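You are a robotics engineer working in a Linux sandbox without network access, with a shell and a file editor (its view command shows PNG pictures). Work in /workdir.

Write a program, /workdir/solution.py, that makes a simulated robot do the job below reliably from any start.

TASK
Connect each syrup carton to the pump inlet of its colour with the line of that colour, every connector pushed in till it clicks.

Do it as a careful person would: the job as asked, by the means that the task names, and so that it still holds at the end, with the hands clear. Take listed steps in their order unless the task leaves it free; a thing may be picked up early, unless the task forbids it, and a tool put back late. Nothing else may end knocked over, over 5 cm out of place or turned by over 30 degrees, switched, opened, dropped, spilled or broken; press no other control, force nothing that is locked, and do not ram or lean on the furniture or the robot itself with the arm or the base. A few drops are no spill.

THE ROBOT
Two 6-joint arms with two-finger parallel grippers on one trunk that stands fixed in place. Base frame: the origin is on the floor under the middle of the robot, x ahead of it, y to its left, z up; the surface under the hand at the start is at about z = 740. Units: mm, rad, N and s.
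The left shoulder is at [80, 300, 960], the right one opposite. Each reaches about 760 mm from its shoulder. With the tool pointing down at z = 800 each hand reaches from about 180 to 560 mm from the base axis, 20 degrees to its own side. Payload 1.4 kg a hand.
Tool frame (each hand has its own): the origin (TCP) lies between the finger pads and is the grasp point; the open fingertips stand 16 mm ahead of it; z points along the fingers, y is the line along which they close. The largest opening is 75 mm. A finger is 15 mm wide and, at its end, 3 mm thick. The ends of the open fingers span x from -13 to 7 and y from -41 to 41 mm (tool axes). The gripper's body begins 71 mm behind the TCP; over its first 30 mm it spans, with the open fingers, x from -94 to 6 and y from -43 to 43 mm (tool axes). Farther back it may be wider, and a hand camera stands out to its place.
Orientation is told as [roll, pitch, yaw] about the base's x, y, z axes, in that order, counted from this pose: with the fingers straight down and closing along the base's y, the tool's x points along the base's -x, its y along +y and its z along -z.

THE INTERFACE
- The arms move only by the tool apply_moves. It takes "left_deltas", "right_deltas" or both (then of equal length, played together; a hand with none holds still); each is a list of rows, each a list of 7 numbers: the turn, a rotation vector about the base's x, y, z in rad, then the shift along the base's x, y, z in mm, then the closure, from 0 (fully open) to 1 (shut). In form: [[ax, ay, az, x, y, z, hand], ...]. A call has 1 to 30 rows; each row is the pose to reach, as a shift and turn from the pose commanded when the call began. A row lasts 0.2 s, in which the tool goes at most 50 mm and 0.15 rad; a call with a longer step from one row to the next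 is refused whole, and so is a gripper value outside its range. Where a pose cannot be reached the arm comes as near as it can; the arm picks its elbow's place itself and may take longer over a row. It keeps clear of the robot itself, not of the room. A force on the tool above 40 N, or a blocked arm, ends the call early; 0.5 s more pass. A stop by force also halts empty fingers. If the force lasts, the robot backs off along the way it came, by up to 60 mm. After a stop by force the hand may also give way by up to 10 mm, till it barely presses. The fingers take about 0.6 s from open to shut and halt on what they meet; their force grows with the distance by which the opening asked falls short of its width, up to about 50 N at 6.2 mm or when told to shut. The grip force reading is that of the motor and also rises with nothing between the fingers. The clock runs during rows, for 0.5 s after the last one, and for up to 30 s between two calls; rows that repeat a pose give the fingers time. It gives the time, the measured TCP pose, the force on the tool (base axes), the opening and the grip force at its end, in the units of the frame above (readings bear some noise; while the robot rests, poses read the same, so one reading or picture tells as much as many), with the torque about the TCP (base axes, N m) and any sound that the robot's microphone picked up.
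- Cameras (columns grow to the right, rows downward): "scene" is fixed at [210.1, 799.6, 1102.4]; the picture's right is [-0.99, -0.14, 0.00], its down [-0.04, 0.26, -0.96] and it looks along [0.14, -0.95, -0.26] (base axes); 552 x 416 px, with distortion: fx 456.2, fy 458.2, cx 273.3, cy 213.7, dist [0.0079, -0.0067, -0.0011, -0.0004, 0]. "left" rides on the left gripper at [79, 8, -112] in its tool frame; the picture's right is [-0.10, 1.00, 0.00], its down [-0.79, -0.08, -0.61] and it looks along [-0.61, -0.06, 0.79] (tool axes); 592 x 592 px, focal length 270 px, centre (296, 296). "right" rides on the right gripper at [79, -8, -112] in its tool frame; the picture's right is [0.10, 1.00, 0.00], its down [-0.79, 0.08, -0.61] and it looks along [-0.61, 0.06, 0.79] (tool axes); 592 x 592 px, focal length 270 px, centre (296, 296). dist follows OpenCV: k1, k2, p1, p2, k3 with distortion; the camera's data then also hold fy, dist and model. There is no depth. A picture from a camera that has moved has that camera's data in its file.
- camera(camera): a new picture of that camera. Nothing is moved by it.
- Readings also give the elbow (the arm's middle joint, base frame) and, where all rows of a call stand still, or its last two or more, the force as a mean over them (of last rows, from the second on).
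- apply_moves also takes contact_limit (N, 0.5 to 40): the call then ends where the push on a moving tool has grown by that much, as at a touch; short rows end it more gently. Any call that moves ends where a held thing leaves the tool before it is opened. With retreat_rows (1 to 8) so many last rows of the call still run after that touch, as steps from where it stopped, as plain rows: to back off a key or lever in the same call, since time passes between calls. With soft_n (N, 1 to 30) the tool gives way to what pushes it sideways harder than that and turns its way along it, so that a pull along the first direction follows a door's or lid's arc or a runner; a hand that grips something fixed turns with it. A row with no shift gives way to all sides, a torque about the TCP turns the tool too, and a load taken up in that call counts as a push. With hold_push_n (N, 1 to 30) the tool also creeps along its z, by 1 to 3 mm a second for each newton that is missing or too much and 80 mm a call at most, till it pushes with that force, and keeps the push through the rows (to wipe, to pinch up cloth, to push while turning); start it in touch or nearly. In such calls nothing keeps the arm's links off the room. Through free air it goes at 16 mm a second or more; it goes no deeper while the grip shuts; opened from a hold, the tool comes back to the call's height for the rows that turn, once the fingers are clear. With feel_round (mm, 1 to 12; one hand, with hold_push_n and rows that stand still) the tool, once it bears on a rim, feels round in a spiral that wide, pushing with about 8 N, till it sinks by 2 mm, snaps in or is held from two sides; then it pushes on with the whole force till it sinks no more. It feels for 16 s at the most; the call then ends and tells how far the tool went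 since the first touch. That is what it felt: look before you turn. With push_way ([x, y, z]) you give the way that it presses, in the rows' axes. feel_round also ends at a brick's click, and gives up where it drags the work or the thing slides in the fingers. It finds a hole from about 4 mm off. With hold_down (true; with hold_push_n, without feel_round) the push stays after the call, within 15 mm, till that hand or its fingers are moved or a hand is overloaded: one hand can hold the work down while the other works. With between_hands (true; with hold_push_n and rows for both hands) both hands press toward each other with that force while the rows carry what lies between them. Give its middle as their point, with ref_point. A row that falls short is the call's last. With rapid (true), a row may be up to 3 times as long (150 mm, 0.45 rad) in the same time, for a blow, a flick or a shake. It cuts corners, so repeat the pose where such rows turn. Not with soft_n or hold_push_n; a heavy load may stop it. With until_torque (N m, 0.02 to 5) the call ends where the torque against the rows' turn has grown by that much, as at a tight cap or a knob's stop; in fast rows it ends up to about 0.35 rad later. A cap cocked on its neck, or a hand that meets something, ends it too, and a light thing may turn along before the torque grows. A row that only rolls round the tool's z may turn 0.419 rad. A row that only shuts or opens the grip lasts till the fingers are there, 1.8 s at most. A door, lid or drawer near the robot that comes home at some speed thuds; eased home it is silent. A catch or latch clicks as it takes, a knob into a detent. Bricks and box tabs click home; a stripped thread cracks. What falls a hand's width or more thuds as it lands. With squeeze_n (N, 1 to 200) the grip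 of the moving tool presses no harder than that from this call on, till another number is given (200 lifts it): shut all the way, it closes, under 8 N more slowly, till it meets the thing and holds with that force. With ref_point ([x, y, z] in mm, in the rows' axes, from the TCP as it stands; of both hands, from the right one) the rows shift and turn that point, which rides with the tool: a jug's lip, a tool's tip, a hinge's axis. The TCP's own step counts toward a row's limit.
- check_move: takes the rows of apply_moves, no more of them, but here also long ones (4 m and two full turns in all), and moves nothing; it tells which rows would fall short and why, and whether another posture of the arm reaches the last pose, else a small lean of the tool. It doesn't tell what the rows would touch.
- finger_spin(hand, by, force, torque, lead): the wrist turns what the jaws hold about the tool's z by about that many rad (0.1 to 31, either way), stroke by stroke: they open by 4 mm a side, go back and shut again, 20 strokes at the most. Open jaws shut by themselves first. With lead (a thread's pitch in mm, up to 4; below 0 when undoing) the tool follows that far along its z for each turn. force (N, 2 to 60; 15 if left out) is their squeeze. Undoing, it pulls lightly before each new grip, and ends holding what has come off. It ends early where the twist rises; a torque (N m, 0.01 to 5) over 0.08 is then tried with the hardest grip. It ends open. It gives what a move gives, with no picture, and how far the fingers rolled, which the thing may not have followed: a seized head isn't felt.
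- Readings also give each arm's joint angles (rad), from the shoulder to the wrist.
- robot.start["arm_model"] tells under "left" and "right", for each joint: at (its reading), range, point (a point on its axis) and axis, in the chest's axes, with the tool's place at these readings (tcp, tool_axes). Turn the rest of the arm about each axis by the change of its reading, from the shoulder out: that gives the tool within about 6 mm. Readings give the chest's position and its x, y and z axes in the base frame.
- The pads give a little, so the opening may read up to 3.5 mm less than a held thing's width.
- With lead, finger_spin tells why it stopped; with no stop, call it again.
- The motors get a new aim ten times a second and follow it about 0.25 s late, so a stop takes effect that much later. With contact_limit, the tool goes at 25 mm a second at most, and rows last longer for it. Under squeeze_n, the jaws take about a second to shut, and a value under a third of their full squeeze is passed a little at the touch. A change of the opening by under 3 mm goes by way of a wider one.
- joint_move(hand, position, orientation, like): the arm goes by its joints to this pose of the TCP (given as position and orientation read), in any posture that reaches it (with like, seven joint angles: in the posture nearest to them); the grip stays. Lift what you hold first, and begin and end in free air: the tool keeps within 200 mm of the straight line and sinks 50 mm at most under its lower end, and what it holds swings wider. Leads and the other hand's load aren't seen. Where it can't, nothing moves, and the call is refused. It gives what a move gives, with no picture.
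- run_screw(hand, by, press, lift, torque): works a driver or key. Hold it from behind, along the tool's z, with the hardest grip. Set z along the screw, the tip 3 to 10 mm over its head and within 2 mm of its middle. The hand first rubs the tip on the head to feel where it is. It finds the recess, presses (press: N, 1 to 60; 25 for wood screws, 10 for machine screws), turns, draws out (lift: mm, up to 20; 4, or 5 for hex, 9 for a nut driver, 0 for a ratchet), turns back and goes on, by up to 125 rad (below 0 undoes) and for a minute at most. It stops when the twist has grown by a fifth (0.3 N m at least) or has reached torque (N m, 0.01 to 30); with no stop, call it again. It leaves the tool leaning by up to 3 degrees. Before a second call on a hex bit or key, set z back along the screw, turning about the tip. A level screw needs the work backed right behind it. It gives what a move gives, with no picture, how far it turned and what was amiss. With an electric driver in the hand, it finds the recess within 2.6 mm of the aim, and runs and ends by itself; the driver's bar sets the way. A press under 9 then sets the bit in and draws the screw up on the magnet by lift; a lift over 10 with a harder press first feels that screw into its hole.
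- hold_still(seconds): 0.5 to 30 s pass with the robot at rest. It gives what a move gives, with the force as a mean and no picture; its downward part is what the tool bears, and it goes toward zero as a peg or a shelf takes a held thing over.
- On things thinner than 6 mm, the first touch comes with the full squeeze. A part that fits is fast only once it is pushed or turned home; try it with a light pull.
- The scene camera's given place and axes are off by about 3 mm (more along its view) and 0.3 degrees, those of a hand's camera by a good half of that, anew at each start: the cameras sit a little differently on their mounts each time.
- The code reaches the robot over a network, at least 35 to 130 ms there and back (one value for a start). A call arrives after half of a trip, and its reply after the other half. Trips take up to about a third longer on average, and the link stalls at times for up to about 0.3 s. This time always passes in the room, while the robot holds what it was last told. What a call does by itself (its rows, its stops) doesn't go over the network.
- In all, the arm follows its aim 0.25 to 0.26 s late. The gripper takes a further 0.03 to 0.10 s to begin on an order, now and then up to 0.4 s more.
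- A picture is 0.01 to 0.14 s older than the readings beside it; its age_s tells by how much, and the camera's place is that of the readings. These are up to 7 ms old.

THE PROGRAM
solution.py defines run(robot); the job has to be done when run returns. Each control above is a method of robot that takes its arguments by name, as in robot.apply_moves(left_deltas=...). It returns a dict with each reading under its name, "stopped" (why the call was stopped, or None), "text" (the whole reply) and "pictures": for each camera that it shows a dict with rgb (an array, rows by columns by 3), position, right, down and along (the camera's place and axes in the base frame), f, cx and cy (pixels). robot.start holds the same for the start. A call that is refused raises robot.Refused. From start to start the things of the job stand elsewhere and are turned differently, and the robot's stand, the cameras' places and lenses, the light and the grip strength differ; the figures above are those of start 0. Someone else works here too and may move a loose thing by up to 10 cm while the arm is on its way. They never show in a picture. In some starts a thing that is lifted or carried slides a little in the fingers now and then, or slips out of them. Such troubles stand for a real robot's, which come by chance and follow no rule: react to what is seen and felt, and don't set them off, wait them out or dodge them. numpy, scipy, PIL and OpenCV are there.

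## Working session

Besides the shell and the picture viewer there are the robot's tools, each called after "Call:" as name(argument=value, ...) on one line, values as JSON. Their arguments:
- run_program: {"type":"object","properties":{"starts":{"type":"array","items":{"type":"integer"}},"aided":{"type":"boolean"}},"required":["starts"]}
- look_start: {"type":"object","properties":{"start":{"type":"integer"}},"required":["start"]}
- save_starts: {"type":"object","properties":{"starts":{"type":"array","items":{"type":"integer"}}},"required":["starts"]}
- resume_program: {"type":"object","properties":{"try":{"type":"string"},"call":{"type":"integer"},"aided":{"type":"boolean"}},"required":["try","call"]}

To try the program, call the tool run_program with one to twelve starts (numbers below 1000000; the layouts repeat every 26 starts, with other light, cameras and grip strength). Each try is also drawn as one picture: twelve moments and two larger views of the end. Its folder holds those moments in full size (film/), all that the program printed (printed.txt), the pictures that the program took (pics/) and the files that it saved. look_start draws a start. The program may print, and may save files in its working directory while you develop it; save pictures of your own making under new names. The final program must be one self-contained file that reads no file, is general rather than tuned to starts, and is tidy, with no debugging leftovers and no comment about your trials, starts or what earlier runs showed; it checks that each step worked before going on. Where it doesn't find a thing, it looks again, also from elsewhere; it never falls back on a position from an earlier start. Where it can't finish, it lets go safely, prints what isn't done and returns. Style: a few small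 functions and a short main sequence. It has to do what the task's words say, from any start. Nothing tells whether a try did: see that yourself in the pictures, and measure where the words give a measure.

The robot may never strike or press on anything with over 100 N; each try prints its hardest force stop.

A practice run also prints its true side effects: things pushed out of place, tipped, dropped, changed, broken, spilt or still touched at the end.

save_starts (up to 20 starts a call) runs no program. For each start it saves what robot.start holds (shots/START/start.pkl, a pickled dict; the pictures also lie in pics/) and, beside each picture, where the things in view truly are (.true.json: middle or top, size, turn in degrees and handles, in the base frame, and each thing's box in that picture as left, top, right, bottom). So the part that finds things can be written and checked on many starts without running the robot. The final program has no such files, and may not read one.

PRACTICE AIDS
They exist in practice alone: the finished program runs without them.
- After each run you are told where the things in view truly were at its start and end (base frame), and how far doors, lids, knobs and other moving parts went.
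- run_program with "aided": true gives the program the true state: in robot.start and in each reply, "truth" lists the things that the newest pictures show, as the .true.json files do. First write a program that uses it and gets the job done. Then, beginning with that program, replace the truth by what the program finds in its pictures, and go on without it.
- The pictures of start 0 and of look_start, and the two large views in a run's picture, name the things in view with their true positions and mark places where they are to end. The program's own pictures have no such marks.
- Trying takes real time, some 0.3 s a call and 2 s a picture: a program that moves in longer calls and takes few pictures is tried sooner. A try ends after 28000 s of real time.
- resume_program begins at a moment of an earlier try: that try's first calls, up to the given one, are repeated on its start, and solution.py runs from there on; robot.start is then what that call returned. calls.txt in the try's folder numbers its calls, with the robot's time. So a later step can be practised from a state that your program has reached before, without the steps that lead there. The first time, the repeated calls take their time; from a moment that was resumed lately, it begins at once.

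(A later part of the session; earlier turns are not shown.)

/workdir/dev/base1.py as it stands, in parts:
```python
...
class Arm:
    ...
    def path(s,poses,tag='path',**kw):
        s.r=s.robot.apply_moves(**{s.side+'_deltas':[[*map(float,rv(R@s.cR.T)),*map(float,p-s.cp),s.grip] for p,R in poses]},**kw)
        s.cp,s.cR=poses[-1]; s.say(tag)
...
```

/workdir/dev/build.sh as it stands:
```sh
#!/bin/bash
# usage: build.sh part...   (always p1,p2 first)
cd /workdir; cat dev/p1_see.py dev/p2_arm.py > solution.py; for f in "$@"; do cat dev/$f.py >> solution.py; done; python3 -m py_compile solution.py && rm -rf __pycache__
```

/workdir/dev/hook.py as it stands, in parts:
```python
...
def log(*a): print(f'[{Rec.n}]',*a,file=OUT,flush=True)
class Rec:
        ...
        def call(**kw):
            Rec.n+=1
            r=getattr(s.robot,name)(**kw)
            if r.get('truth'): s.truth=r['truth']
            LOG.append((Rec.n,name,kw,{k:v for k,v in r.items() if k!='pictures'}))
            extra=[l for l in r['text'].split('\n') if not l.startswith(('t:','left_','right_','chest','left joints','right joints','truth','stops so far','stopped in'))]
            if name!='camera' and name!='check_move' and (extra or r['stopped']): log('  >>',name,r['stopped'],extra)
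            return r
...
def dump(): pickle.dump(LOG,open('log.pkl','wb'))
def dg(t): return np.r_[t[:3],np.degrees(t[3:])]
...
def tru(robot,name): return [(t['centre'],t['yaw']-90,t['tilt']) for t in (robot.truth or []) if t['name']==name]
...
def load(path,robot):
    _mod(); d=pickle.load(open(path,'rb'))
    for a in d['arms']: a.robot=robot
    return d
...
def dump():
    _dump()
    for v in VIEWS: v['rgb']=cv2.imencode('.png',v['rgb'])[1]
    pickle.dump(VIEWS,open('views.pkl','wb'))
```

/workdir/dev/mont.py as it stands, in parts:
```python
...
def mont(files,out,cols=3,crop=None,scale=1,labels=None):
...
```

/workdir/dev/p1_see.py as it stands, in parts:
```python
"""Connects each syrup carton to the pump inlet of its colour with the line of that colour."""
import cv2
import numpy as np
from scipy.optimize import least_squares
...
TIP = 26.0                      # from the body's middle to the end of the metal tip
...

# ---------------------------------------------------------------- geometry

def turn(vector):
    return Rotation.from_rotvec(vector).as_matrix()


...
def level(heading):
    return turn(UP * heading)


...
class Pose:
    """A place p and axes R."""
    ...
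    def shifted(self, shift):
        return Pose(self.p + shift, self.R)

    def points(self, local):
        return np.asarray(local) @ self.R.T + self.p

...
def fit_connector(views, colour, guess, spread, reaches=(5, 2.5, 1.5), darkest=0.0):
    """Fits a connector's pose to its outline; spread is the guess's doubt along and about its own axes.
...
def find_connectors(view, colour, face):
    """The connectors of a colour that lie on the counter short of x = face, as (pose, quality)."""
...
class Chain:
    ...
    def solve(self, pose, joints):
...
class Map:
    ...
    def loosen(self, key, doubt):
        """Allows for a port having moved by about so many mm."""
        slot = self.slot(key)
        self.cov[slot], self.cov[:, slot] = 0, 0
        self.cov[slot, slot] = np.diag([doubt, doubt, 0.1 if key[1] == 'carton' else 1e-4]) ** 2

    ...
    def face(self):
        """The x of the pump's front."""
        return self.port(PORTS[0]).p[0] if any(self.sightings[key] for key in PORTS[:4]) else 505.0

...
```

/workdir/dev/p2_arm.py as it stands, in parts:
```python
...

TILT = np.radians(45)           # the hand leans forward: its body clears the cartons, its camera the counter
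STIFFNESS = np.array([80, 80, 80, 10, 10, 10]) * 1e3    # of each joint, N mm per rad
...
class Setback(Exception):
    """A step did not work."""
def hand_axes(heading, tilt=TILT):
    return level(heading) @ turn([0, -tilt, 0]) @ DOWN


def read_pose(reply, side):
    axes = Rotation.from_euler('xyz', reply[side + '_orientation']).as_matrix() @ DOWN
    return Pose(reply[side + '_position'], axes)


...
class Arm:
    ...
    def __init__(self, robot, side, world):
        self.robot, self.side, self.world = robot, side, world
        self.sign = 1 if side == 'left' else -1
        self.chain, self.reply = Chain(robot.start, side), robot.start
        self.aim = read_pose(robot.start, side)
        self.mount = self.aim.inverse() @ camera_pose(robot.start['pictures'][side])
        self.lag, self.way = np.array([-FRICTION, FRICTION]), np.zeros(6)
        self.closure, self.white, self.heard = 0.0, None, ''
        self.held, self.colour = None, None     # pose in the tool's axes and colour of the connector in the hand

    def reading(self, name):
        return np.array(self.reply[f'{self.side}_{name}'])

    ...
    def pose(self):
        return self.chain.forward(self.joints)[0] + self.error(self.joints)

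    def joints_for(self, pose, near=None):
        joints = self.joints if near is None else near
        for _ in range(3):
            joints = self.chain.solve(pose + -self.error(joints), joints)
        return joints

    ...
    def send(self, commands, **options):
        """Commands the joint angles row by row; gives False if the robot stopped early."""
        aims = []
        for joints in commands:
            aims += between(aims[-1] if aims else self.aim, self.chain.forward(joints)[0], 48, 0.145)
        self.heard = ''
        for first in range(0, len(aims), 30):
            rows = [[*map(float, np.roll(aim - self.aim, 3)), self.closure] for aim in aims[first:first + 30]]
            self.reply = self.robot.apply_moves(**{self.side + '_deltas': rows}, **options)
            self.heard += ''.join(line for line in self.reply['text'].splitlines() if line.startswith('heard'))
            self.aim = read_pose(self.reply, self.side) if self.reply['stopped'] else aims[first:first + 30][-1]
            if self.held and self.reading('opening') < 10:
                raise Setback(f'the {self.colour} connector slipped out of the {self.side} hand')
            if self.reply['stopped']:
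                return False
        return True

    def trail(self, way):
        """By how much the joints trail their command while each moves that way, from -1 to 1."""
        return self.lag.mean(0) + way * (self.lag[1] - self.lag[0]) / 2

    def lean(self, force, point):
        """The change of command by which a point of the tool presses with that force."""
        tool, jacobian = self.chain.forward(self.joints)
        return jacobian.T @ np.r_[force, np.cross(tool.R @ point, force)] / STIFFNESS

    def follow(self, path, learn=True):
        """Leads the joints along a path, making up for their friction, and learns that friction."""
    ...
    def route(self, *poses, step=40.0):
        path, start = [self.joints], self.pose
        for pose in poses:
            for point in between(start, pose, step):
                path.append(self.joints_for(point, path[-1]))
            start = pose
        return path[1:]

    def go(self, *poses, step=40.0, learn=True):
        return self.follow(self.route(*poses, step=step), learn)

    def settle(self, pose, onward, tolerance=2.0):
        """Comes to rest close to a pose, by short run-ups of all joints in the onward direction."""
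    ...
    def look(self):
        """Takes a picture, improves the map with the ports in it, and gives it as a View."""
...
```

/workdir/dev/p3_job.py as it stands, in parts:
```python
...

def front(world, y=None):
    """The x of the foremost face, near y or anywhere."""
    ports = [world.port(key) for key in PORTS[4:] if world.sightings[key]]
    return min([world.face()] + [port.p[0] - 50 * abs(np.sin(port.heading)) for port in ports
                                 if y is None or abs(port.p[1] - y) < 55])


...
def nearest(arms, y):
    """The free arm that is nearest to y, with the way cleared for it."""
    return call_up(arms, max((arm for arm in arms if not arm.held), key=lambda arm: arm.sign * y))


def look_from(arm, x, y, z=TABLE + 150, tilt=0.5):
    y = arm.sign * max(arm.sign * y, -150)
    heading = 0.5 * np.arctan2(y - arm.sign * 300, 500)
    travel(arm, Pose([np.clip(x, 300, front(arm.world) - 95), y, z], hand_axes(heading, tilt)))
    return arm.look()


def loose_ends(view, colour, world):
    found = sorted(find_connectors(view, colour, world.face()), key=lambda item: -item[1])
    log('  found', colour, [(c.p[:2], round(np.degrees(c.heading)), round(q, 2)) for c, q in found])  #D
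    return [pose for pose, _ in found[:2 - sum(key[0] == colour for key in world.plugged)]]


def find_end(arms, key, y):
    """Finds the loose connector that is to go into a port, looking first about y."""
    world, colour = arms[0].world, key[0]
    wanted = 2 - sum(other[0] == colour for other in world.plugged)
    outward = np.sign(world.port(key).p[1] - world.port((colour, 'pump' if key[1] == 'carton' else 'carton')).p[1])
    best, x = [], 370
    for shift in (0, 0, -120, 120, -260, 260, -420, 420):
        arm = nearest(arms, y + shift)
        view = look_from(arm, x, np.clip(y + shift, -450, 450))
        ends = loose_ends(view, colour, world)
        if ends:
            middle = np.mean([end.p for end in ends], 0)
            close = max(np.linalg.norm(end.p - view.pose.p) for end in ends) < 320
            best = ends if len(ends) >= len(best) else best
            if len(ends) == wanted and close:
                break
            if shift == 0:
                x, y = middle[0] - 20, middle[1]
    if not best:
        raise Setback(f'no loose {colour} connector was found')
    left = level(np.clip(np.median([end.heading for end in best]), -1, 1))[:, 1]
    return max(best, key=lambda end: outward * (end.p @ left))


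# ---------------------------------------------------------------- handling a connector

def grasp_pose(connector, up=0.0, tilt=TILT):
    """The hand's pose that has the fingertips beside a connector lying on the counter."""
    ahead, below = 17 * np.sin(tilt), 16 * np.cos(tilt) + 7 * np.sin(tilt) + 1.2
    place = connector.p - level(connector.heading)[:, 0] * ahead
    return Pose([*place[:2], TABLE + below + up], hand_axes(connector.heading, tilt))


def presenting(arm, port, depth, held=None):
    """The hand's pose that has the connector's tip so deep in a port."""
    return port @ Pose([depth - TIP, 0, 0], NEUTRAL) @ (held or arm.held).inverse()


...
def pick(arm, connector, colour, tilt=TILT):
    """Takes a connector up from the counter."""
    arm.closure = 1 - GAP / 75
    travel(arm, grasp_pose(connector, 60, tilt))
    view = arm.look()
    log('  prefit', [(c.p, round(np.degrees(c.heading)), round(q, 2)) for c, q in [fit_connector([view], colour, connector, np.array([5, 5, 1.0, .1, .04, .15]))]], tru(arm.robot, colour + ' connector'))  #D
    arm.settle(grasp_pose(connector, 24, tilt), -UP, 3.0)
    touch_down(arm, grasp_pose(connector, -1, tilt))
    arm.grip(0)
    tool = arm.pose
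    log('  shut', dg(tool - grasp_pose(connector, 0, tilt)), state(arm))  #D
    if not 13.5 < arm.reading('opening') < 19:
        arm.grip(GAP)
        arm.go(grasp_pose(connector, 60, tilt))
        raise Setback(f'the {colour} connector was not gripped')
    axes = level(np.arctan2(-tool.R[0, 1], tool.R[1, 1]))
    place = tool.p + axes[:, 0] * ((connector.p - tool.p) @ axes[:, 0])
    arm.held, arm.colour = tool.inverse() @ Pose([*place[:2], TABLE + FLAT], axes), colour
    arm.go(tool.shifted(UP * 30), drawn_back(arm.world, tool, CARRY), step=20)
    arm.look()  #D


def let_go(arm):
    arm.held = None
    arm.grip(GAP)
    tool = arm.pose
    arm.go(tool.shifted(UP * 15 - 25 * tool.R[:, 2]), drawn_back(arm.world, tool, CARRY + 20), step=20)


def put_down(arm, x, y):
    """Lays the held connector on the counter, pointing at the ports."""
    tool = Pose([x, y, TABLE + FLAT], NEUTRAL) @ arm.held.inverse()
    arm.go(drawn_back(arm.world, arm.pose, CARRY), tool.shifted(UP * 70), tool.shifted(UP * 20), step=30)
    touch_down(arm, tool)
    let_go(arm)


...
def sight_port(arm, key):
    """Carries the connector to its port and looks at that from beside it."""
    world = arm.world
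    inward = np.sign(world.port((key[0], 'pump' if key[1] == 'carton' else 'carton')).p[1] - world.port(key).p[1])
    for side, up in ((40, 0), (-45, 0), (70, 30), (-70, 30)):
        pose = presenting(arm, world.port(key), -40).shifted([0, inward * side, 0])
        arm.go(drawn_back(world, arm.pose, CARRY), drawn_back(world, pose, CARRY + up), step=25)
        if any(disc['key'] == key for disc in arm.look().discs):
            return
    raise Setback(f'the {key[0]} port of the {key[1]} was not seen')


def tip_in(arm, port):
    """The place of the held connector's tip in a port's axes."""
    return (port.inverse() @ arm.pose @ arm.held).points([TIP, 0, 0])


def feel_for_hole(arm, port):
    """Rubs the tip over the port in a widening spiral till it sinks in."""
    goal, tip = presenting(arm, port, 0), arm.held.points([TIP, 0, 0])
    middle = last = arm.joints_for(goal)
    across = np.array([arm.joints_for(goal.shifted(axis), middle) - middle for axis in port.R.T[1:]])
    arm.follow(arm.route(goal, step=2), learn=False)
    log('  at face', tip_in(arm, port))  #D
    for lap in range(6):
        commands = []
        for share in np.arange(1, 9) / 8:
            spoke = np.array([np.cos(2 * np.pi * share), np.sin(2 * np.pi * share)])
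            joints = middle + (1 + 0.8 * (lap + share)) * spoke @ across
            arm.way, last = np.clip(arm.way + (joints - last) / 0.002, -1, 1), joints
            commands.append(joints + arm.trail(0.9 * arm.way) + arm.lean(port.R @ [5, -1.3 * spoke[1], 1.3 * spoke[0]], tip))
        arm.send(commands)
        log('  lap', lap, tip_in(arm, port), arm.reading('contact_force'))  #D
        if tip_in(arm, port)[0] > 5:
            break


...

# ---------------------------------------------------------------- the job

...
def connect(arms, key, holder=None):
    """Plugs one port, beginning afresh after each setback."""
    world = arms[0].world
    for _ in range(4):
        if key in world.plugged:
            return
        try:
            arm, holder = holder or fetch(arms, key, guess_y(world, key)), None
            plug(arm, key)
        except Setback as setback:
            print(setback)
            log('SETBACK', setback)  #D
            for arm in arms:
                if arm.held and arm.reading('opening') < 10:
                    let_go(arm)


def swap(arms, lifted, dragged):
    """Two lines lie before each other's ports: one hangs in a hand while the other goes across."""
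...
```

```bash
cd /workdir; cat >> dev/hook.py <<'EOF'
def rewind(run,state,call,robot):
    d=load(f'/workdir/runs/{run}/{state}.pkl',robot); L=pickle.load(open(f'/workdir/runs/{run}/log.pkl','rb'))
    for a in d['arms']:
        s=a.side; a.aim=read_pose(L[0][3],s)
        for n,name,kw,r in L[1:call+1]:
            if name=='apply_moves' and s+'_deltas' in kw:
                a.aim=read_pose(r,s) if r['stopped'] else a.aim+np.roll(np.array(kw[s+'_deltas'][-1][:6]),3); a.closure=kw[s+'_deltas'][-1][6]
            if name=='apply_moves': a.reply=r
    return d['arms']
EOF
cat > dev/exp10.py <<'EOF'
def run(robot):
    robot=Rec(robot); L,R=arms=rewind('015_start0','s1',41,robot); a=L
    a.held=Pose([-3.5,0,14.5],hand_axes(0).T); a.colour='red'; tip=a.held.points([TIP,0,0])
    port=Pose((a.pose@a.held).points([TIP-7.6,0,0]),np.eye(3)); q=a.joints_for(presenting(a,port,10))
    def rep(tag): log(tag,tip_in(a,port),dg(a.pose-presenting(a,port,0))[3:],a.reading('contact_force'),(a.chain.solve(a.aim,a.joints)-a.joints)*1e3,a.reply['t'])
    try:
        F=10
        for k in range(8):
            ok=a.send([q+a.trail(0)+a.lean(np.array([F+d,0,0.]),tip) for d in (.5,1,1.5,2)]); F+=2; rep(F)
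            if not ok: break
            if F==16:
                for j in range(2): a.reply=robot.hold_still(seconds=2); rep('hold')
        a.look(); log(tru(robot,'red connector'))
    finally: dump()
EOF
dev/build.sh hook p3_job exp10
```

```text
(no output)
```

Call:
resume_program(try="runs/015_start0", call=41, aided=true)

```text
start 0: the program ran to its end; ended at 67 s after 4 calls; force stops 0; side effects: red line a is still touched; picture: runs/016_start0/film.png
truly, at the start (base frame, mm): red syrup line middle [322.0, 296.0, 744.0]; red connector middle [432.0, 268.0, 748.0], turned 54.0 degrees; red connector middle [382.0, 200.0, 748.0], turned 54.0 degrees; green syrup line middle [308.0, -74.0, 744.0]; green connector middle [421.0, -86.0, 748.0], turned 62.0 degrees; green connector middle [382.0, -161.0, 748.0], turned 62.0 degrees; orange syrup line middle [262.0, 85.0, 744.0]; orange connector middle [365.0, 36.0, 748.0], turned 86.0 degrees; orange connector middle [370.0, 120.0, 748.0], turned 86.0 degrees; yellow syrup line middle [257.0, -291.0, 744.0]; yellow connector middle [357.0, -345.0, 748.0], turned 83.0 degrees; yellow connector middle [367.0, -262.0, 748.0], turned 83.0 degrees; cranberry syrup carton middle [551.0, 278.0, 820.0], turned -91.0 degrees; orange syrup carton middle [552.0, -203.0, 820.0], turned -90.0 degrees; napkin caddy middle [417.0, 482.0, 758.0], turned -90.0 degrees; lime syrup carton middle [552.0, 163.0, 820.0], turned -90.0 degrees
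truly, at the end (base frame, mm): red syrup line middle [333.0, 252.0, 758.0]; red connector middle [462.0, 279.0, 790.0], turned 89.0 degrees; red connector middle [406.0, 166.0, 748.0], turned 68.0 degrees; green syrup line middle [308.0, -74.0, 744.0]; green connector middle [421.0, -86.0, 748.0], turned 62.0 degrees; green connector middle [382.0, -161.0, 748.0], turned 62.0 degrees; orange syrup line middle [262.0, 85.0, 744.0]; orange connector middle [365.0, 36.0, 748.0], turned 86.0 degrees; orange connector middle [370.0, 120.0, 748.0], turned 86.0 degrees; yellow syrup line middle [257.0, -291.0, 744.0]; yellow connector middle [357.0, -345.0, 748.0], turned 83.0 degrees; yellow connector middle [367.0, -262.0, 748.0], turned 83.0 degrees; cranberry syrup carton middle [551.0, 278.0, 820.0], turned -91.0 degrees; lime syrup carton middle [552.0, 163.0, 820.0], turned -90.0 degrees; napkin caddy middle [417.0, 482.0, 758.0], turned -90.0 degrees; valve piston middle [377.0, -522.0, 768.0], turned 90.0 degrees
```

```bash
cd /workdir; cut -c1-200 runs/016_start0/dev.txt
```

```text
[1] 12 [ 9.1 -0.8  0.7] [-0.8 -0.3 -1. ] [-17.1   1.8  -1.2] [   8.9  -13.7  -76.3 -220.9   28.9   11.5] 63.2
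[2] 14 [10.4 -1.   1.7] [-0.7 -0.5 -0.8] [-16.4   3.3  -0.8] [   5.3  -17.6  -84.5 -259.8   24.1    8.1] 64.7
[3]   >> apply_moves stopped in row 4 (left hand): the arm was blocked; the commanded pose is now the measured one []
[3] 16 [ 6.5  0.1 -2. ] [-0.6  0.3 -0.7] [ 0.4 -0.3  0.7] [ 0.1 -0.7 -2.5  2.4 -1.6 -0.4] 66.6
[4] [([462.0, 279.0, 790.0], -1.0, 90), ([406.0, 166.0, 748.0], -22.0, 90)]
```

```bash
cd /workdir; cat > dev/exp10.py <<'EOF'
def run(robot):
    robot=Rec(robot); L,R=arms=rewind('015_start0','s1',41,robot); a=L
    a.held=Pose([-3.5,0,14.5],hand_axes(0).T); a.colour='red'; tip=a.held.points([TIP,0,0])
    port=Pose((a.pose@a.held).points([TIP-7.6,0,0]),np.eye(3)); q=a.joints_for(presenting(a,port,12))
    def rep(tag): log(tag,tip_in(a,port),dg(a.pose-presenting(a,port,0))[3:],a.reading('contact_force'),a.heard,a.reply['t'])
    try:
        for F in (16,18,20,22,24,27):
            ok=a.send([q+a.trail(0)+a.lean(np.array([f,0,0.]),tip) for f in (F-4,F,F,F,F,8,8)]); rep(F)
            robot.camera(camera='scene'); log(tru(robot,'red connector')[:1])
            if not ok or a.heard: break
    finally: dump()
EOF
dev/build.sh hook p3_job exp10
```

```text
(no output)
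```

Call:
resume_program(try="runs/015_start0", call=41, aided=true)

```text
start 0: the program ran to its end; ended at 79 s after 12 calls; force stops 0; side effects: red line a is still touched; picture: runs/017_start0/film.png
truly, at the start (base frame, mm): red syrup line middle [322.0, 296.0, 744.0]; red connector middle [432.0, 268.0, 748.0], turned 54.0 degrees; red connector middle [382.0, 200.0, 748.0], turned 54.0 degrees; green syrup line middle [308.0, -74.0, 744.0]; green connector middle [421.0, -86.0, 748.0], turned 62.0 degrees; green connector middle [382.0, -161.0, 748.0], turned 62.0 degrees; orange syrup line middle [262.0, 85.0, 744.0]; orange connector middle [365.0, 36.0, 748.0], turned 86.0 degrees; orange connector middle [370.0, 120.0, 748.0], turned 86.0 degrees; yellow syrup line middle [257.0, -291.0, 744.0]; yellow connector middle [357.0, -345.0, 748.0], turned 83.0 degrees; yellow connector middle [367.0, -262.0, 748.0], turned 83.0 degrees; cranberry syrup carton middle [551.0, 278.0, 820.0], turned -91.0 degrees; orange syrup carton middle [552.0, -203.0, 820.0], turned -90.0 degrees; napkin caddy middle [417.0, 482.0, 758.0], turned -90.0 degrees; lime syrup carton middle [552.0, 163.0, 820.0], turned -90.0 degrees
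truly, at the end (base frame, mm): red syrup line middle [335.0, 252.0, 758.0]; red connector middle [466.0, 278.0, 790.0], turned 89.0 degrees; red connector middle [406.0, 165.0, 748.0], turned 67.0 degrees; green syrup line middle [308.0, -74.0, 744.0]; green connector middle [421.0, -86.0, 748.0], turned 62.0 degrees; green connector middle [382.0, -161.0, 748.0], turned 62.0 degrees; orange syrup line middle [262.0, 85.0, 744.0]; orange connector middle [365.0, 36.0, 748.0], turned 86.0 degrees; orange connector middle [370.0, 120.0, 748.0], turned 86.0 degrees; yellow syrup line middle [257.0, -291.0, 744.0]; yellow connector middle [357.0, -345.0, 748.0], turned 83.0 degrees; yellow connector middle [367.0, -262.0, 748.0], turned 83.0 degrees; cranberry syrup carton middle [553.0, 277.0, 820.0], turned -90.0 degrees; lime syrup carton middle [552.0, 163.0, 820.0], turned -90.0 degrees; napkin caddy middle [417.0, 482.0, 758.0], turned -90.0 degrees; valve piston middle [377.0, -522.0, 768.0], turned 90.0 degrees
```

```bash
cd /workdir; cut -c1-200 runs/017_start0/dev.txt; python3 -c "
import sys,glob; sys.path.insert(0,'dev')
from mont import *
mont(sorted(glob.glob('runs/017_start0/pics/*scene.png'))[-1:],'v/a.png',cols=1,crop=(60,170,320,400),scale=3.5)"
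```

```text
[1] 16 [11.  -0.1 -0.5] [-0.5 -0.2 -0.8] [-13.5   2.3  -1.4]  64.0
[2] [([464.0, 280.0, 790.0], -1.0, 90)]
[3] 18 [10.9 -0.8 -0.5] [-0.4 -0.2 -0.7] [-9.1  3.4  1.5]  66.6
[4] [([464.0, 279.0, 790.0], -1.0, 90)]
[5] 20 [11.3 -2.1 -0.1] [-0.4 -0.3 -0.6] [-10.1   2.9  -2.4]  69.4
[6] [([465.0, 278.0, 790.0], -1.0, 90)]
[7] 22 [12.2 -1.3  0.1] [-0.4 -0.4 -0.5] [-8.7  0.2 -1.4]  72.2
[8] [([465.0, 278.0, 790.0], -1.0, 91)]
[9] 24 [12.3 -0.4  0.1] [-0.5 -0.4 -0.4] [-9.  -0.8 -3.9]  75.3
[10] [([466.0, 278.0, 790.0], -1.0, 90)]
[11] 27 [12.6 -2.1  0.4] [-0.4 -0.5 -0.6] [-6.3  1.1 -4.1]  78.7
[12] [([466.0, 278.0, 790.0], -1.0, 90)]
```

View /workdir/v/a.png

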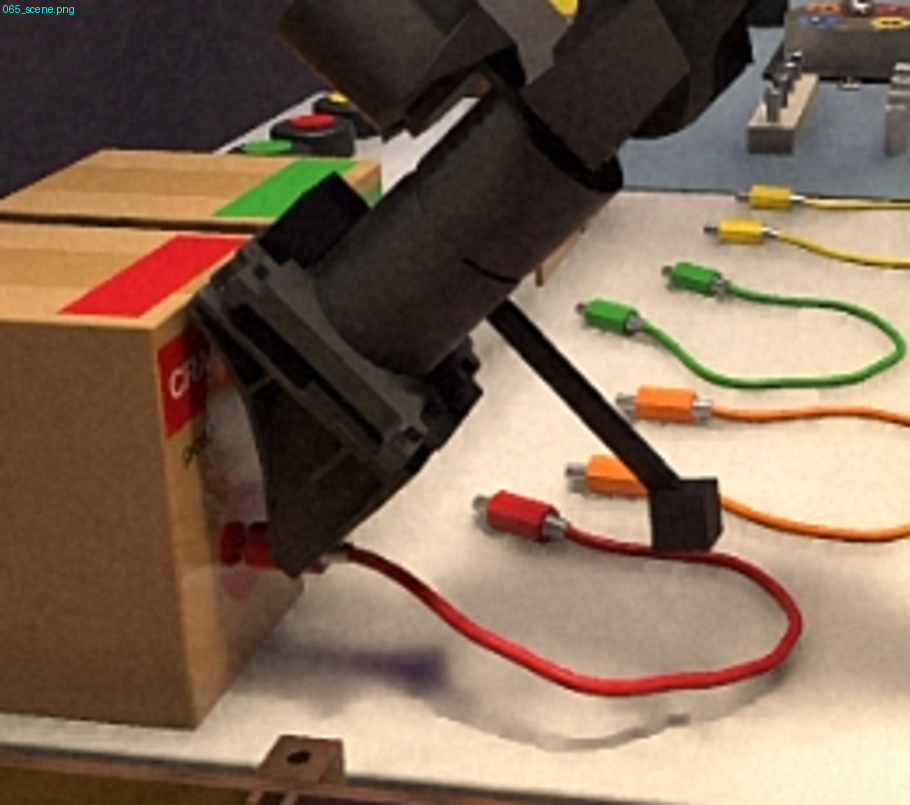

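```bash
cd /workdir
python3 - <<'EOF'
s=open('dev/p2_arm.py').read()
s=s.replace("TILT = np.radians(45) ","TILT = np.radians(48) ")
open('dev/p2_arm.py','w').write(s)
s=open('dev/p3_job.py').read()
def rep(start,end,new):
    global s
    i=s.index(start); j=s.index(end,i); s=s[:i]+new+s[j:]
s=s.replace("ahead, below = 17 * np.sin(tilt),","ahead, below = 21.5 * np.sin(tilt),")
rep("def loose_ends(","# ------------------------------------------------"+"---------------- handling",'''def loose_ends(view, colour, world):
    """The connectors of a colour in a picture, each with a mark for how well it was seen."""
    found = find_connectors(view, colour, world.face())
    log('  found', colour, [(c.p[:2], round(np.degrees(c.heading)), round(float(q), 2)) for c, q in found])  #D
    return [(pose, quality - max(0, np.linalg.norm(pose.p - view.pose.p) - 270) / 300) for pose, quality in found
            if pose.p[0] < front(world, pose.p[1]) - 7]


def find_end(arms, key, y):
    """Finds the loose connector that is to go into a port, looking first about y."""
    world, colour = arms[0].world, key[0]
    wanted = 2 - sum(other[0] == colour for other in world.plugged)
    outward = np.sign(world.port(key).p[1] - world.port(far_end(key)).p[1])
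    seen, chosen, spot, closer = [], None, (370, y), 0
    shifts = [-90, 90, -220, 220, -380, 380, -540, 540]
    while spot:
        arm = nearest(arms, spot[1])
        seen += loose_ends(look_from(arm, *spot), colour, world)
        ends = []
        for pose, mark in sorted(seen, key=lambda item: -item[1]):
            if len(ends) < wanted and all(np.linalg.norm(pose.p - other.p) > 16 for other, _ in ends):
                ends.append((pose, mark))
        if ends:
            left = level(np.clip(np.mean([pose.heading for pose, _ in ends]), -0.8, 0.8))[:, 1]
            chosen, mark = max(ends, key=lambda item: outward * (item[0].p @ left))
        if ends and min(mark for _, mark in ends) < 0.7 and closer < 2:
            doubtful = min(ends, key=lambda item: item[1])[0]
            spot, closer = (doubtful.p[0] - 25, doubtful.p[1] + (25, -45)[closer]), closer + 1
        elif len(ends) < wanted and shifts and (not ends or len(shifts) > 4):
            spot = (345, np.clip(y + shifts.pop(0), -480, 480))
        else:
            spot = None
    if chosen is None:
        raise Setback(f'no loose {colour} connector was found')
    return chosen


''')
s=s.replace('''def front(world''','''def far_end(key):
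    """The port at the other end of the line."""
    return key[0], 'pump' if key[1] == 'carton' else 'carton'


def front(world''')
s=s.replace("world.port((key[0], 'pump' if key[1] == 'carton' else 'carton'))","world.port(far_end(key))")
rep("    view = arm.look()\n    log('  prefit'","    arm.settle(grasp_pose(connector, 24",'''    closer, quality = fit_connector([arm.look()], colour, connector, np.array([6, 6, 1.0, 0.1, 0.04, 0.15]))
    log('  prefit', closer.p - connector.p, round(np.degrees(closer.heading - connector.heading)), round(quality, 2))  #D
    if quality > 0.65:
        connector = closer
''')
rep("def feel_for_hole(","# ------------------------------------------------"+"---------------- the job",'''def pressing(arm, port, depth, force):
    """The command by which the tip, so deep in a port, pushes along it with that force."""
    joints = arm.joints_for(presenting(arm, port, depth))
    return joints + arm.trail(0) + arm.lean(port.R[:, 0] * force, arm.held.points([TIP, 0, 0]))


def feel_for_hole(arm, port):
    """Rubs the tip over the port in a widening spiral till it sinks in; tells whether it did."""
    goal, tip = presenting(arm, port, 0), arm.held.points([TIP, 0, 0])
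    middle = last = arm.joints_for(goal)
    across = np.array([arm.joints_for(goal.shifted(axis), middle) - middle for axis in port.R.T[1:]])
    arm.follow(arm.route(goal, step=2), learn=False)
    log('  at face', tip_in(arm, port))  #D
    for first in (0, 2, 4, 6):
        commands = []
        for lap in first + np.arange(1, 17) / 8:
            spoke = np.array([np.cos(2 * np.pi * lap), np.sin(2 * np.pi * lap)])
            joints = middle + (1 + 0.7 * lap) * spoke @ across
            arm.way, last = np.clip(arm.way + (joints - last) / 0.002, -1, 1), joints
            commands.append(joints + arm.trail(0.9 * arm.way) + arm.lean(port.R @ [5, -1.3 * spoke[1], 1.3 * spoke[0]], tip))
        arm.send(commands + [joints + arm.trail(0) + arm.lean(port.R[:, 0] * 11, tip)] * 2)
        log('  laps', first, tip_in(arm, port), arm.reading('contact_force'))  #D
        if tip_in(arm, port)[0] > 5.3:
            return True
    return False


def press_home(arm, port):
    """Follows a carton that gives way, then pushes ever harder; tells whether the connector clicked."""
    for _ in range(12):
        depth = tip_in(arm, port)[0]
        arm.send([pressing(arm, port, depth + step, 11) for step in (2, 4, 6)])
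        log('  follow', tip_in(arm, port), dg(arm.pose - presenting(arm, port, 0))[3:], arm.reading('contact_force'))  #D
        if arm.clicked or tip_in(arm, port)[0] < depth + 2:
            break
    for force, raised in ((19, 0.01), (23, 0.02), (26, 0.04), (29, 0.07)):
        if arm.clicked:
            break
        way, depth = Pose(port.p, port.R @ turn([0, -raised, 0])), tip_in(arm, port)[0] + 2
        arm.send([pressing(arm, way, depth, push) for push in (force - 4, force, force, force, force, 8, 8)])
        log('  pulse', force, tip_in(arm, port), dg(arm.pose - presenting(arm, port, 0))[3:], arm.reading('contact_force'))  #D
    clicked = arm.clicked
    arm.send([pressing(arm, port, tip_in(arm, port)[0] - 2, 0)] * 2)
    return clicked


def plug(arm, key):
    """Pushes the held connector into its port till it clicks, and lets go."""
    world = arm.world
    for _ in range(3):
        sight_port(arm, key)
        arm.go(presenting(arm, world.port(key), -25), step=20)
        arm.look()
        port = world.port(key)
        log('  port', port.p, round(np.degrees(port.heading), 1), (arm.pose @ arm.held).p, tru(arm.robot, key[0] + ' connector'))  #D
        arm.settle(presenting(arm, port, -7), port.R[:, 0])
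        arm.clicked = False
        feel_for_hole(arm, port)
        if press_home(arm, port):
            world.plugged.add(key)
            let_go(arm)
            arm.look()  #D
            log('PLUGGED', key, arm.reply['t'], tru(arm.robot, key[0] + ' connector'))  #D
            return
        arm.look()  #D
        log('MISS', key, tru(arm.robot, key[0] + ' connector'))  #D
        depth = tip_in(arm, port)[0]
        arm.go(presenting(arm, port, depth - 35), step=10, learn=False)
        if tip_in(arm, port)[0] > depth - 20:
            let_go(arm)
            raise Setback(f'the {key[0]} connector sticks in the {key[1]} without a click')
        if key[1] == 'carton':
            world.loosen(key, 20)
    put_down(arm, front(world) - 90, port.p[1])
    raise Setback(f'the {key[0]} connector did not click into the {key[1]}')


''')
s=s.replace('''                if arm.held and arm.reading('opening') < 10:
                    let_go(arm)
''','''                if arm.held and arm.reading('opening') < 10:
                    let_go(arm)
                elif arm.held and arm.colour == key[0]:
                    put_down(arm, front(world) - 100, arm.pose.p[1])
''')
open('dev/p3_job.py','w').write(s)
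s=open('dev/p2_arm.py').read()
s=s.replace("self.closure, self.white, self.heard = 0.0, None, ''","self.closure, self.white, self.clicked = 0.0, None, False")
s=s.replace("        self.heard = ''\n","")
s=s.replace("""            self.heard += ''.join(line for line in self.reply['text'].splitlines() if line.startswith('heard'))
""","""            self.clicked |= bool(re.search(r'heard:.*(snap|click)', self.reply['text']))
""")
open('dev/p2_arm.py','w').write(s)
s=open('dev/p1_see.py').read()
s=s.replace("import cv2\n","import re\n\nimport cv2\n")
open('dev/p1_see.py','w').write(s)
EOF
cat > dev/sum.sh <<'EOF'
#!/bin/bash
# short summary of runs: sum.sh 018
cd /workdir; for d in runs/$1_*; do echo "== $d plugged=$(grep -c PLUGGED $d/dev.txt) laps=$(grep -c ' laps' $d/dev.txt) fetch=$(grep -c '] fetch' $d/dev.txt) last=$(tail -1 $d/dev.txt | cut -c1-6)"; grep -E "MISS|SETBACK|Error|Setback|>>" $d/dev.txt | grep -v "None \['heard: snap'\]" | cut -c1-${2:-150} | head -${3:-8}; done
EOF
chmod +x dev/sum.sh; dev/build.sh hook p3_job tail
```

```text
(no output)
```

Call:
run_program(starts=[0,1,3], aided=true)

```text
start 0: the program ran to its end; ended at 703 s after 431 calls; force stops 3, the hardest at 40 N; side effects: none; picture: runs/018_start0/film.png
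truly, at the start (base frame, mm): red syrup line middle [322.0, 296.0, 744.0]; red connector middle [432.0, 268.0, 748.0], turned 54.0 degrees; red connector middle [382.0, 200.0, 748.0], turned 54.0 degrees; green syrup line middle [308.0, -74.0, 744.0]; green connector middle [421.0, -86.0, 748.0], turned 62.0 degrees; green connector middle [382.0, -161.0, 748.0], turned 62.0 degrees; orange syrup line middle [262.0, 85.0, 744.0]; orange connector middle [365.0, 36.0, 748.0], turned 86.0 degrees; orange connector middle [370.0, 120.0, 748.0], turned 86.0 degrees; yellow syrup line middle [257.0, -291.0, 744.0]; yellow connector middle [357.0, -345.0, 748.0], turned 83.0 degrees; yellow connector middle [367.0, -262.0, 748.0], turned 83.0 degrees; cranberry syrup carton middle [551.0, 278.0, 820.0], turned -91.0 degrees; orange syrup carton middle [552.0, -203.0, 820.0], turned -90.0 degrees; napkin caddy middle [417.0, 482.0, 758.0], turned -90.0 degrees; lime syrup carton middle [552.0, 163.0, 820.0], turned -90.0 degrees
truly, at the end (base frame, mm): red syrup line middle [382.0, 142.0, 776.0]; red connector middle [469.0, 276.0, 790.0], turned 93.0 degrees; red connector middle [468.0, 8.0, 790.0], turned 90.0 degrees; green syrup line middle [367.0, 55.0, 760.0]; green connector middle [430.0, 152.0, 749.0], turned 109.0 degrees; green connector middle [468.0, 63.0, 790.0], turned 92.0 degrees; orange syrup line middle [363.0, -141.0, 787.0]; orange connector middle [463.0, -185.0, 790.0], turned 82.0 degrees; orange connector middle [468.0, -104.0, 789.0], turned 90.0 degrees; yellow syrup line middle [352.0, -228.0, 762.0]; yellow connector middle [468.0, -314.0, 790.0], turned 87.0 degrees; yellow connector middle [412.0, -79.0, 790.0], turned 127.0 degrees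; valve piston middle [377.0, -522.0, 768.0], turned 90.0 degrees; valve sleeve middle [272.0, -522.0, 760.0], turned 90.0 degrees; napkin caddy middle [417.0, 482.0, 758.0], turned -90.0 degrees; valve piston middle [377.0, -577.0, 768.0], turned 90.0 degrees
the orange connector did not click into the carton
the yellow port of the pump was not seen
the yellow connector was not gripped
the yellow connector is out of reach
the yellow connector is out of reach
not done: [('yellow', 'pump')]

start 1: the program ran to its end; ended at 1155 s after 722 calls; force stops 4, the hardest at 41 N; side effects: none; picture: runs/018_start1/film.png
truly, at the start (base frame, mm): red syrup line middle [277.0, 145.0, 743.0]; red connector middle [333.0, 244.0, 748.0], turned 129.0 degrees; red connector middle [386.0, 178.0, 748.0], turned 129.0 degrees; green syrup line middle [319.0, -45.0, 744.0]; green connector middle [428.0, -12.0, 748.0], turned 85.0 degrees; green connector middle [421.0, -96.0, 748.0], turned 85.0 degrees; orange syrup line middle [367.0, 28.0, 752.0]; orange connector middle [483.0, 46.0, 748.0], turned 122.0 degrees; orange connector middle [439.0, 117.0, 748.0], turned 121.0 degrees; yellow syrup line middle [311.0, -223.0, 744.0]; yellow connector middle [384.0, -310.0, 748.0], turned 62.0 degrees; yellow connector middle [424.0, -236.0, 748.0], turned 62.0 degrees; cranberry syrup carton middle [596.0, 288.0, 820.0], turned -87.0 degrees; napkin caddy middle [467.0, 482.0, 758.0], turned -90.0 degrees; lime syrup carton middle [586.0, 150.0, 820.0], turned -88.0 degrees; orange syrup carton middle [602.0, -203.0, 820.0], turned -90.0 degrees
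truly, at the end (base frame, mm): red syrup line middle [437.0, 150.0, 778.0]; red connector middle [519.0, 290.0, 790.0], turned 94.0 degrees; red connector middle [518.0, 9.0, 790.0], turned 88.0 degrees; green syrup line middle [418.0, 75.0, 763.0]; green connector middle [505.0, 138.0, 749.0], turned 108.0 degrees; green connector middle [518.0, 64.0, 790.0], turned 91.0 degrees; orange syrup line middle [418.0, -119.0, 792.0]; orange connector middle [513.0, -185.0, 790.0], turned 82.0 degrees; orange connector middle [518.0, -104.0, 789.0], turned 90.0 degrees; yellow syrup line middle [404.0, -230.0, 761.0]; yellow connector middle [519.0, -314.0, 790.0], turned 88.0 degrees; yellow connector middle [465.0, -81.0, 784.0], turned 127.0 degrees; valve sleeve middle [322.0, -522.0, 760.0], turned 90.0 degrees; valve piston middle [427.0, -522.0, 768.0], turned 90.0 degrees; valve sleeve middle [322.0, -577.0, 760.0], turned 90.0 degrees; napkin caddy middle [467.0, 482.0, 758.0], turned -90.0 degrees
the yellow connector did not click into the carton
the yellow connector did not click into the carton
the yellow port of the pump was not seen
the yellow connector is out of reach
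the yellow connector is out of reach
the yellow connector is out of reach
the red connector did not click into the pump
the red connector did not click into the pump
the red connector did not click into the pump
not done: [('yellow', 'pump')]

start 3: the program ran to its end; ended at 491 s after 287 calls; force stops 1, the hardest at 40 N; side effects: none; picture: runs/018_start3/film.png
truly, at the start (base frame, mm): red syrup line middle [310.0, 231.0, 746.0]; red connector middle [428.0, 268.0, 748.0], turned 91.0 degrees; red connector middle [401.0, 188.0, 748.0], turned 91.0 degrees; green syrup line middle [357.0, -78.0, 744.0]; green connector middle [450.0, -12.0, 748.0], turned 104.0 degrees; green connector middle [470.0, -94.0, 748.0], turned 104.0 degrees; orange syrup line middle [306.0, 107.0, 745.0]; orange connector middle [412.0, 52.0, 748.0], turned 80.0 degrees; orange connector middle [401.0, 115.0, 749.0], turned 68.0 degrees; yellow syrup line middle [293.0, -316.0, 744.0]; yellow connector middle [407.0, -307.0, 748.0], turned 116.0 degrees; yellow connector middle [370.0, -232.0, 748.0], turned 116.0 degrees; orange syrup carton middle [584.0, -195.0, 820.0], turned -87.0 degrees; lime syrup carton middle [593.0, 150.0, 820.0], turned -89.0 degrees; tonic syrup carton middle [602.0, -315.0, 820.0], turned -90.0 degrees; cranberry syrup carton middle [588.0, 281.0, 820.0], turned -90.0 degrees
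truly, at the end (base frame, mm): red syrup line middle [426.0, 140.0, 777.0]; red connector middle [504.0, 279.0, 790.0], turned 94.0 degrees; red connector middle [518.0, 9.0, 790.0], turned 88.0 degrees; green syrup line middle [414.0, 107.0, 774.0]; green connector middle [519.0, 151.0, 790.0], turned 91.0 degrees; green connector middle [518.0, 64.0, 790.0], turned 90.0 degrees; orange syrup line middle [415.0, -147.0, 773.0]; orange connector middle [519.0, -192.0, 790.0], turned 91.0 degrees; orange connector middle [518.0, -104.0, 790.0], turned 90.0 degrees; yellow syrup line middle [432.0, -180.0, 777.0]; yellow connector middle [519.0, -314.0, 790.0], turned 87.0 degrees; yellow connector middle [518.0, -48.0, 790.0], turned 91.0 degrees; valve sleeve middle [322.0, -522.0, 760.0], turned 90.0 degrees; valve piston middle [427.0, -522.0, 768.0], turned 90.0 degrees; valve sleeve middle [322.0, -577.0, 760.0], turned 90.0 degrees; napkin caddy middle [467.0, 482.0, 758.0], turned -90.0 degrees
not done: []
```

```bash
cd /workdir; dev/sum.sh 018
```

```text
== runs/018_start0 plugged=7 laps=21 fetch=10 last=[430] 
[39]   >> apply_moves stopped in row 6 (left hand): the arm was blocked; the commanded pose is now the measured one []
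[40]   >> apply_moves stopped in row 9 (left hand): the arm was blocked; the commanded pose is now the measured one []
[42] MISS ('red', 'carton') [([456.0, 275.0, 793.0], -8.0, 97), ([395.0, 172.0, 748.0], -29.0, 90)]
[57]   >> apply_moves stopped in row 6 (left hand): the arm was blocked; the commanded pose is now the measured one []
[58]   >> apply_moves stopped in row 9 (left hand): the arm was blocked; the commanded pose is now the measured one ['heard: snap']
[88]   >> apply_moves stopped in row 19 (right hand): the arm was blocked; the commanded pose is now the measured one []
[149]   >> apply_moves stopped in row 7 (right hand): the arm was blocked; the commanded pose is now the measured one []
[150]   >> apply_moves stopped in row 8 (right hand): the arm was blocked; the commanded pose is now the measured one []
== runs/018_start1 plugged=7 laps=55 fetch=13 last=[721] 
[37]   >> apply_moves stopped in row 7 (left hand): the arm was blocked; the commanded pose is now the measured one []
[38]   >> apply_moves stopped in row 8 (left hand): the arm was blocked; the commanded pose is now the measured one []
[40] MISS ('red', 'carton') [([506.0, 286.0, 795.0], 4.0, 91), ([448.0, 153.0, 749.0], -26.0, 90)]
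[80]   >> apply_moves stopped in row 7 (right hand): the arm was blocked; the commanded pose is now the measured one []
[81]   >> apply_moves stopped in row 8 (right hand): the force on the tool passed its limit at 41 N (the readings are from after the stop); the comman
[83] MISS ('yellow', 'carton') [([507.0, -319.0, 791.0], -1.0, 90), ([460.0, -206.0, 749.0], 18.0, 90)]
[96]   >> apply_moves stopped in row 7 (right hand): the arm was blocked; the commanded pose is now the measured one []
[97]   >> apply_moves stopped in row 8 (right hand): the arm was blocked; the commanded pose is now the measured one []
== runs/018_start3 plugged=8 laps=27 fetch=8 last=[286] 
[39]   >> apply_moves stopped in row 18 (left hand): the arm was blocked; the commanded pose is now the measured one []
[40]   >> apply_moves stopped in row 19 (left hand): the arm was blocked; the commanded pose is now the measured one []
[41]   >> apply_moves stopped in row 19 (left hand): the arm was blocked; the commanded pose is now the measured one []
[72]   >> apply_moves stopped in row 18 (right hand): the arm was blocked; the commanded pose is now the measured one []
[204]   >> apply_moves stopped in row 7 (left hand): the arm was blocked; the commanded pose is now the measured one []
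[206] MISS ('green', 'pump') [([519.0, 151.0, 790.0], 1.0, 91), ([503.0, 66.0, 785.0], -1.0, 89)]
[264]   >> apply_moves stopped in row 5 (left hand): the force on the tool passed its limit at 40 N (the readings are from after the stop); the comman
```

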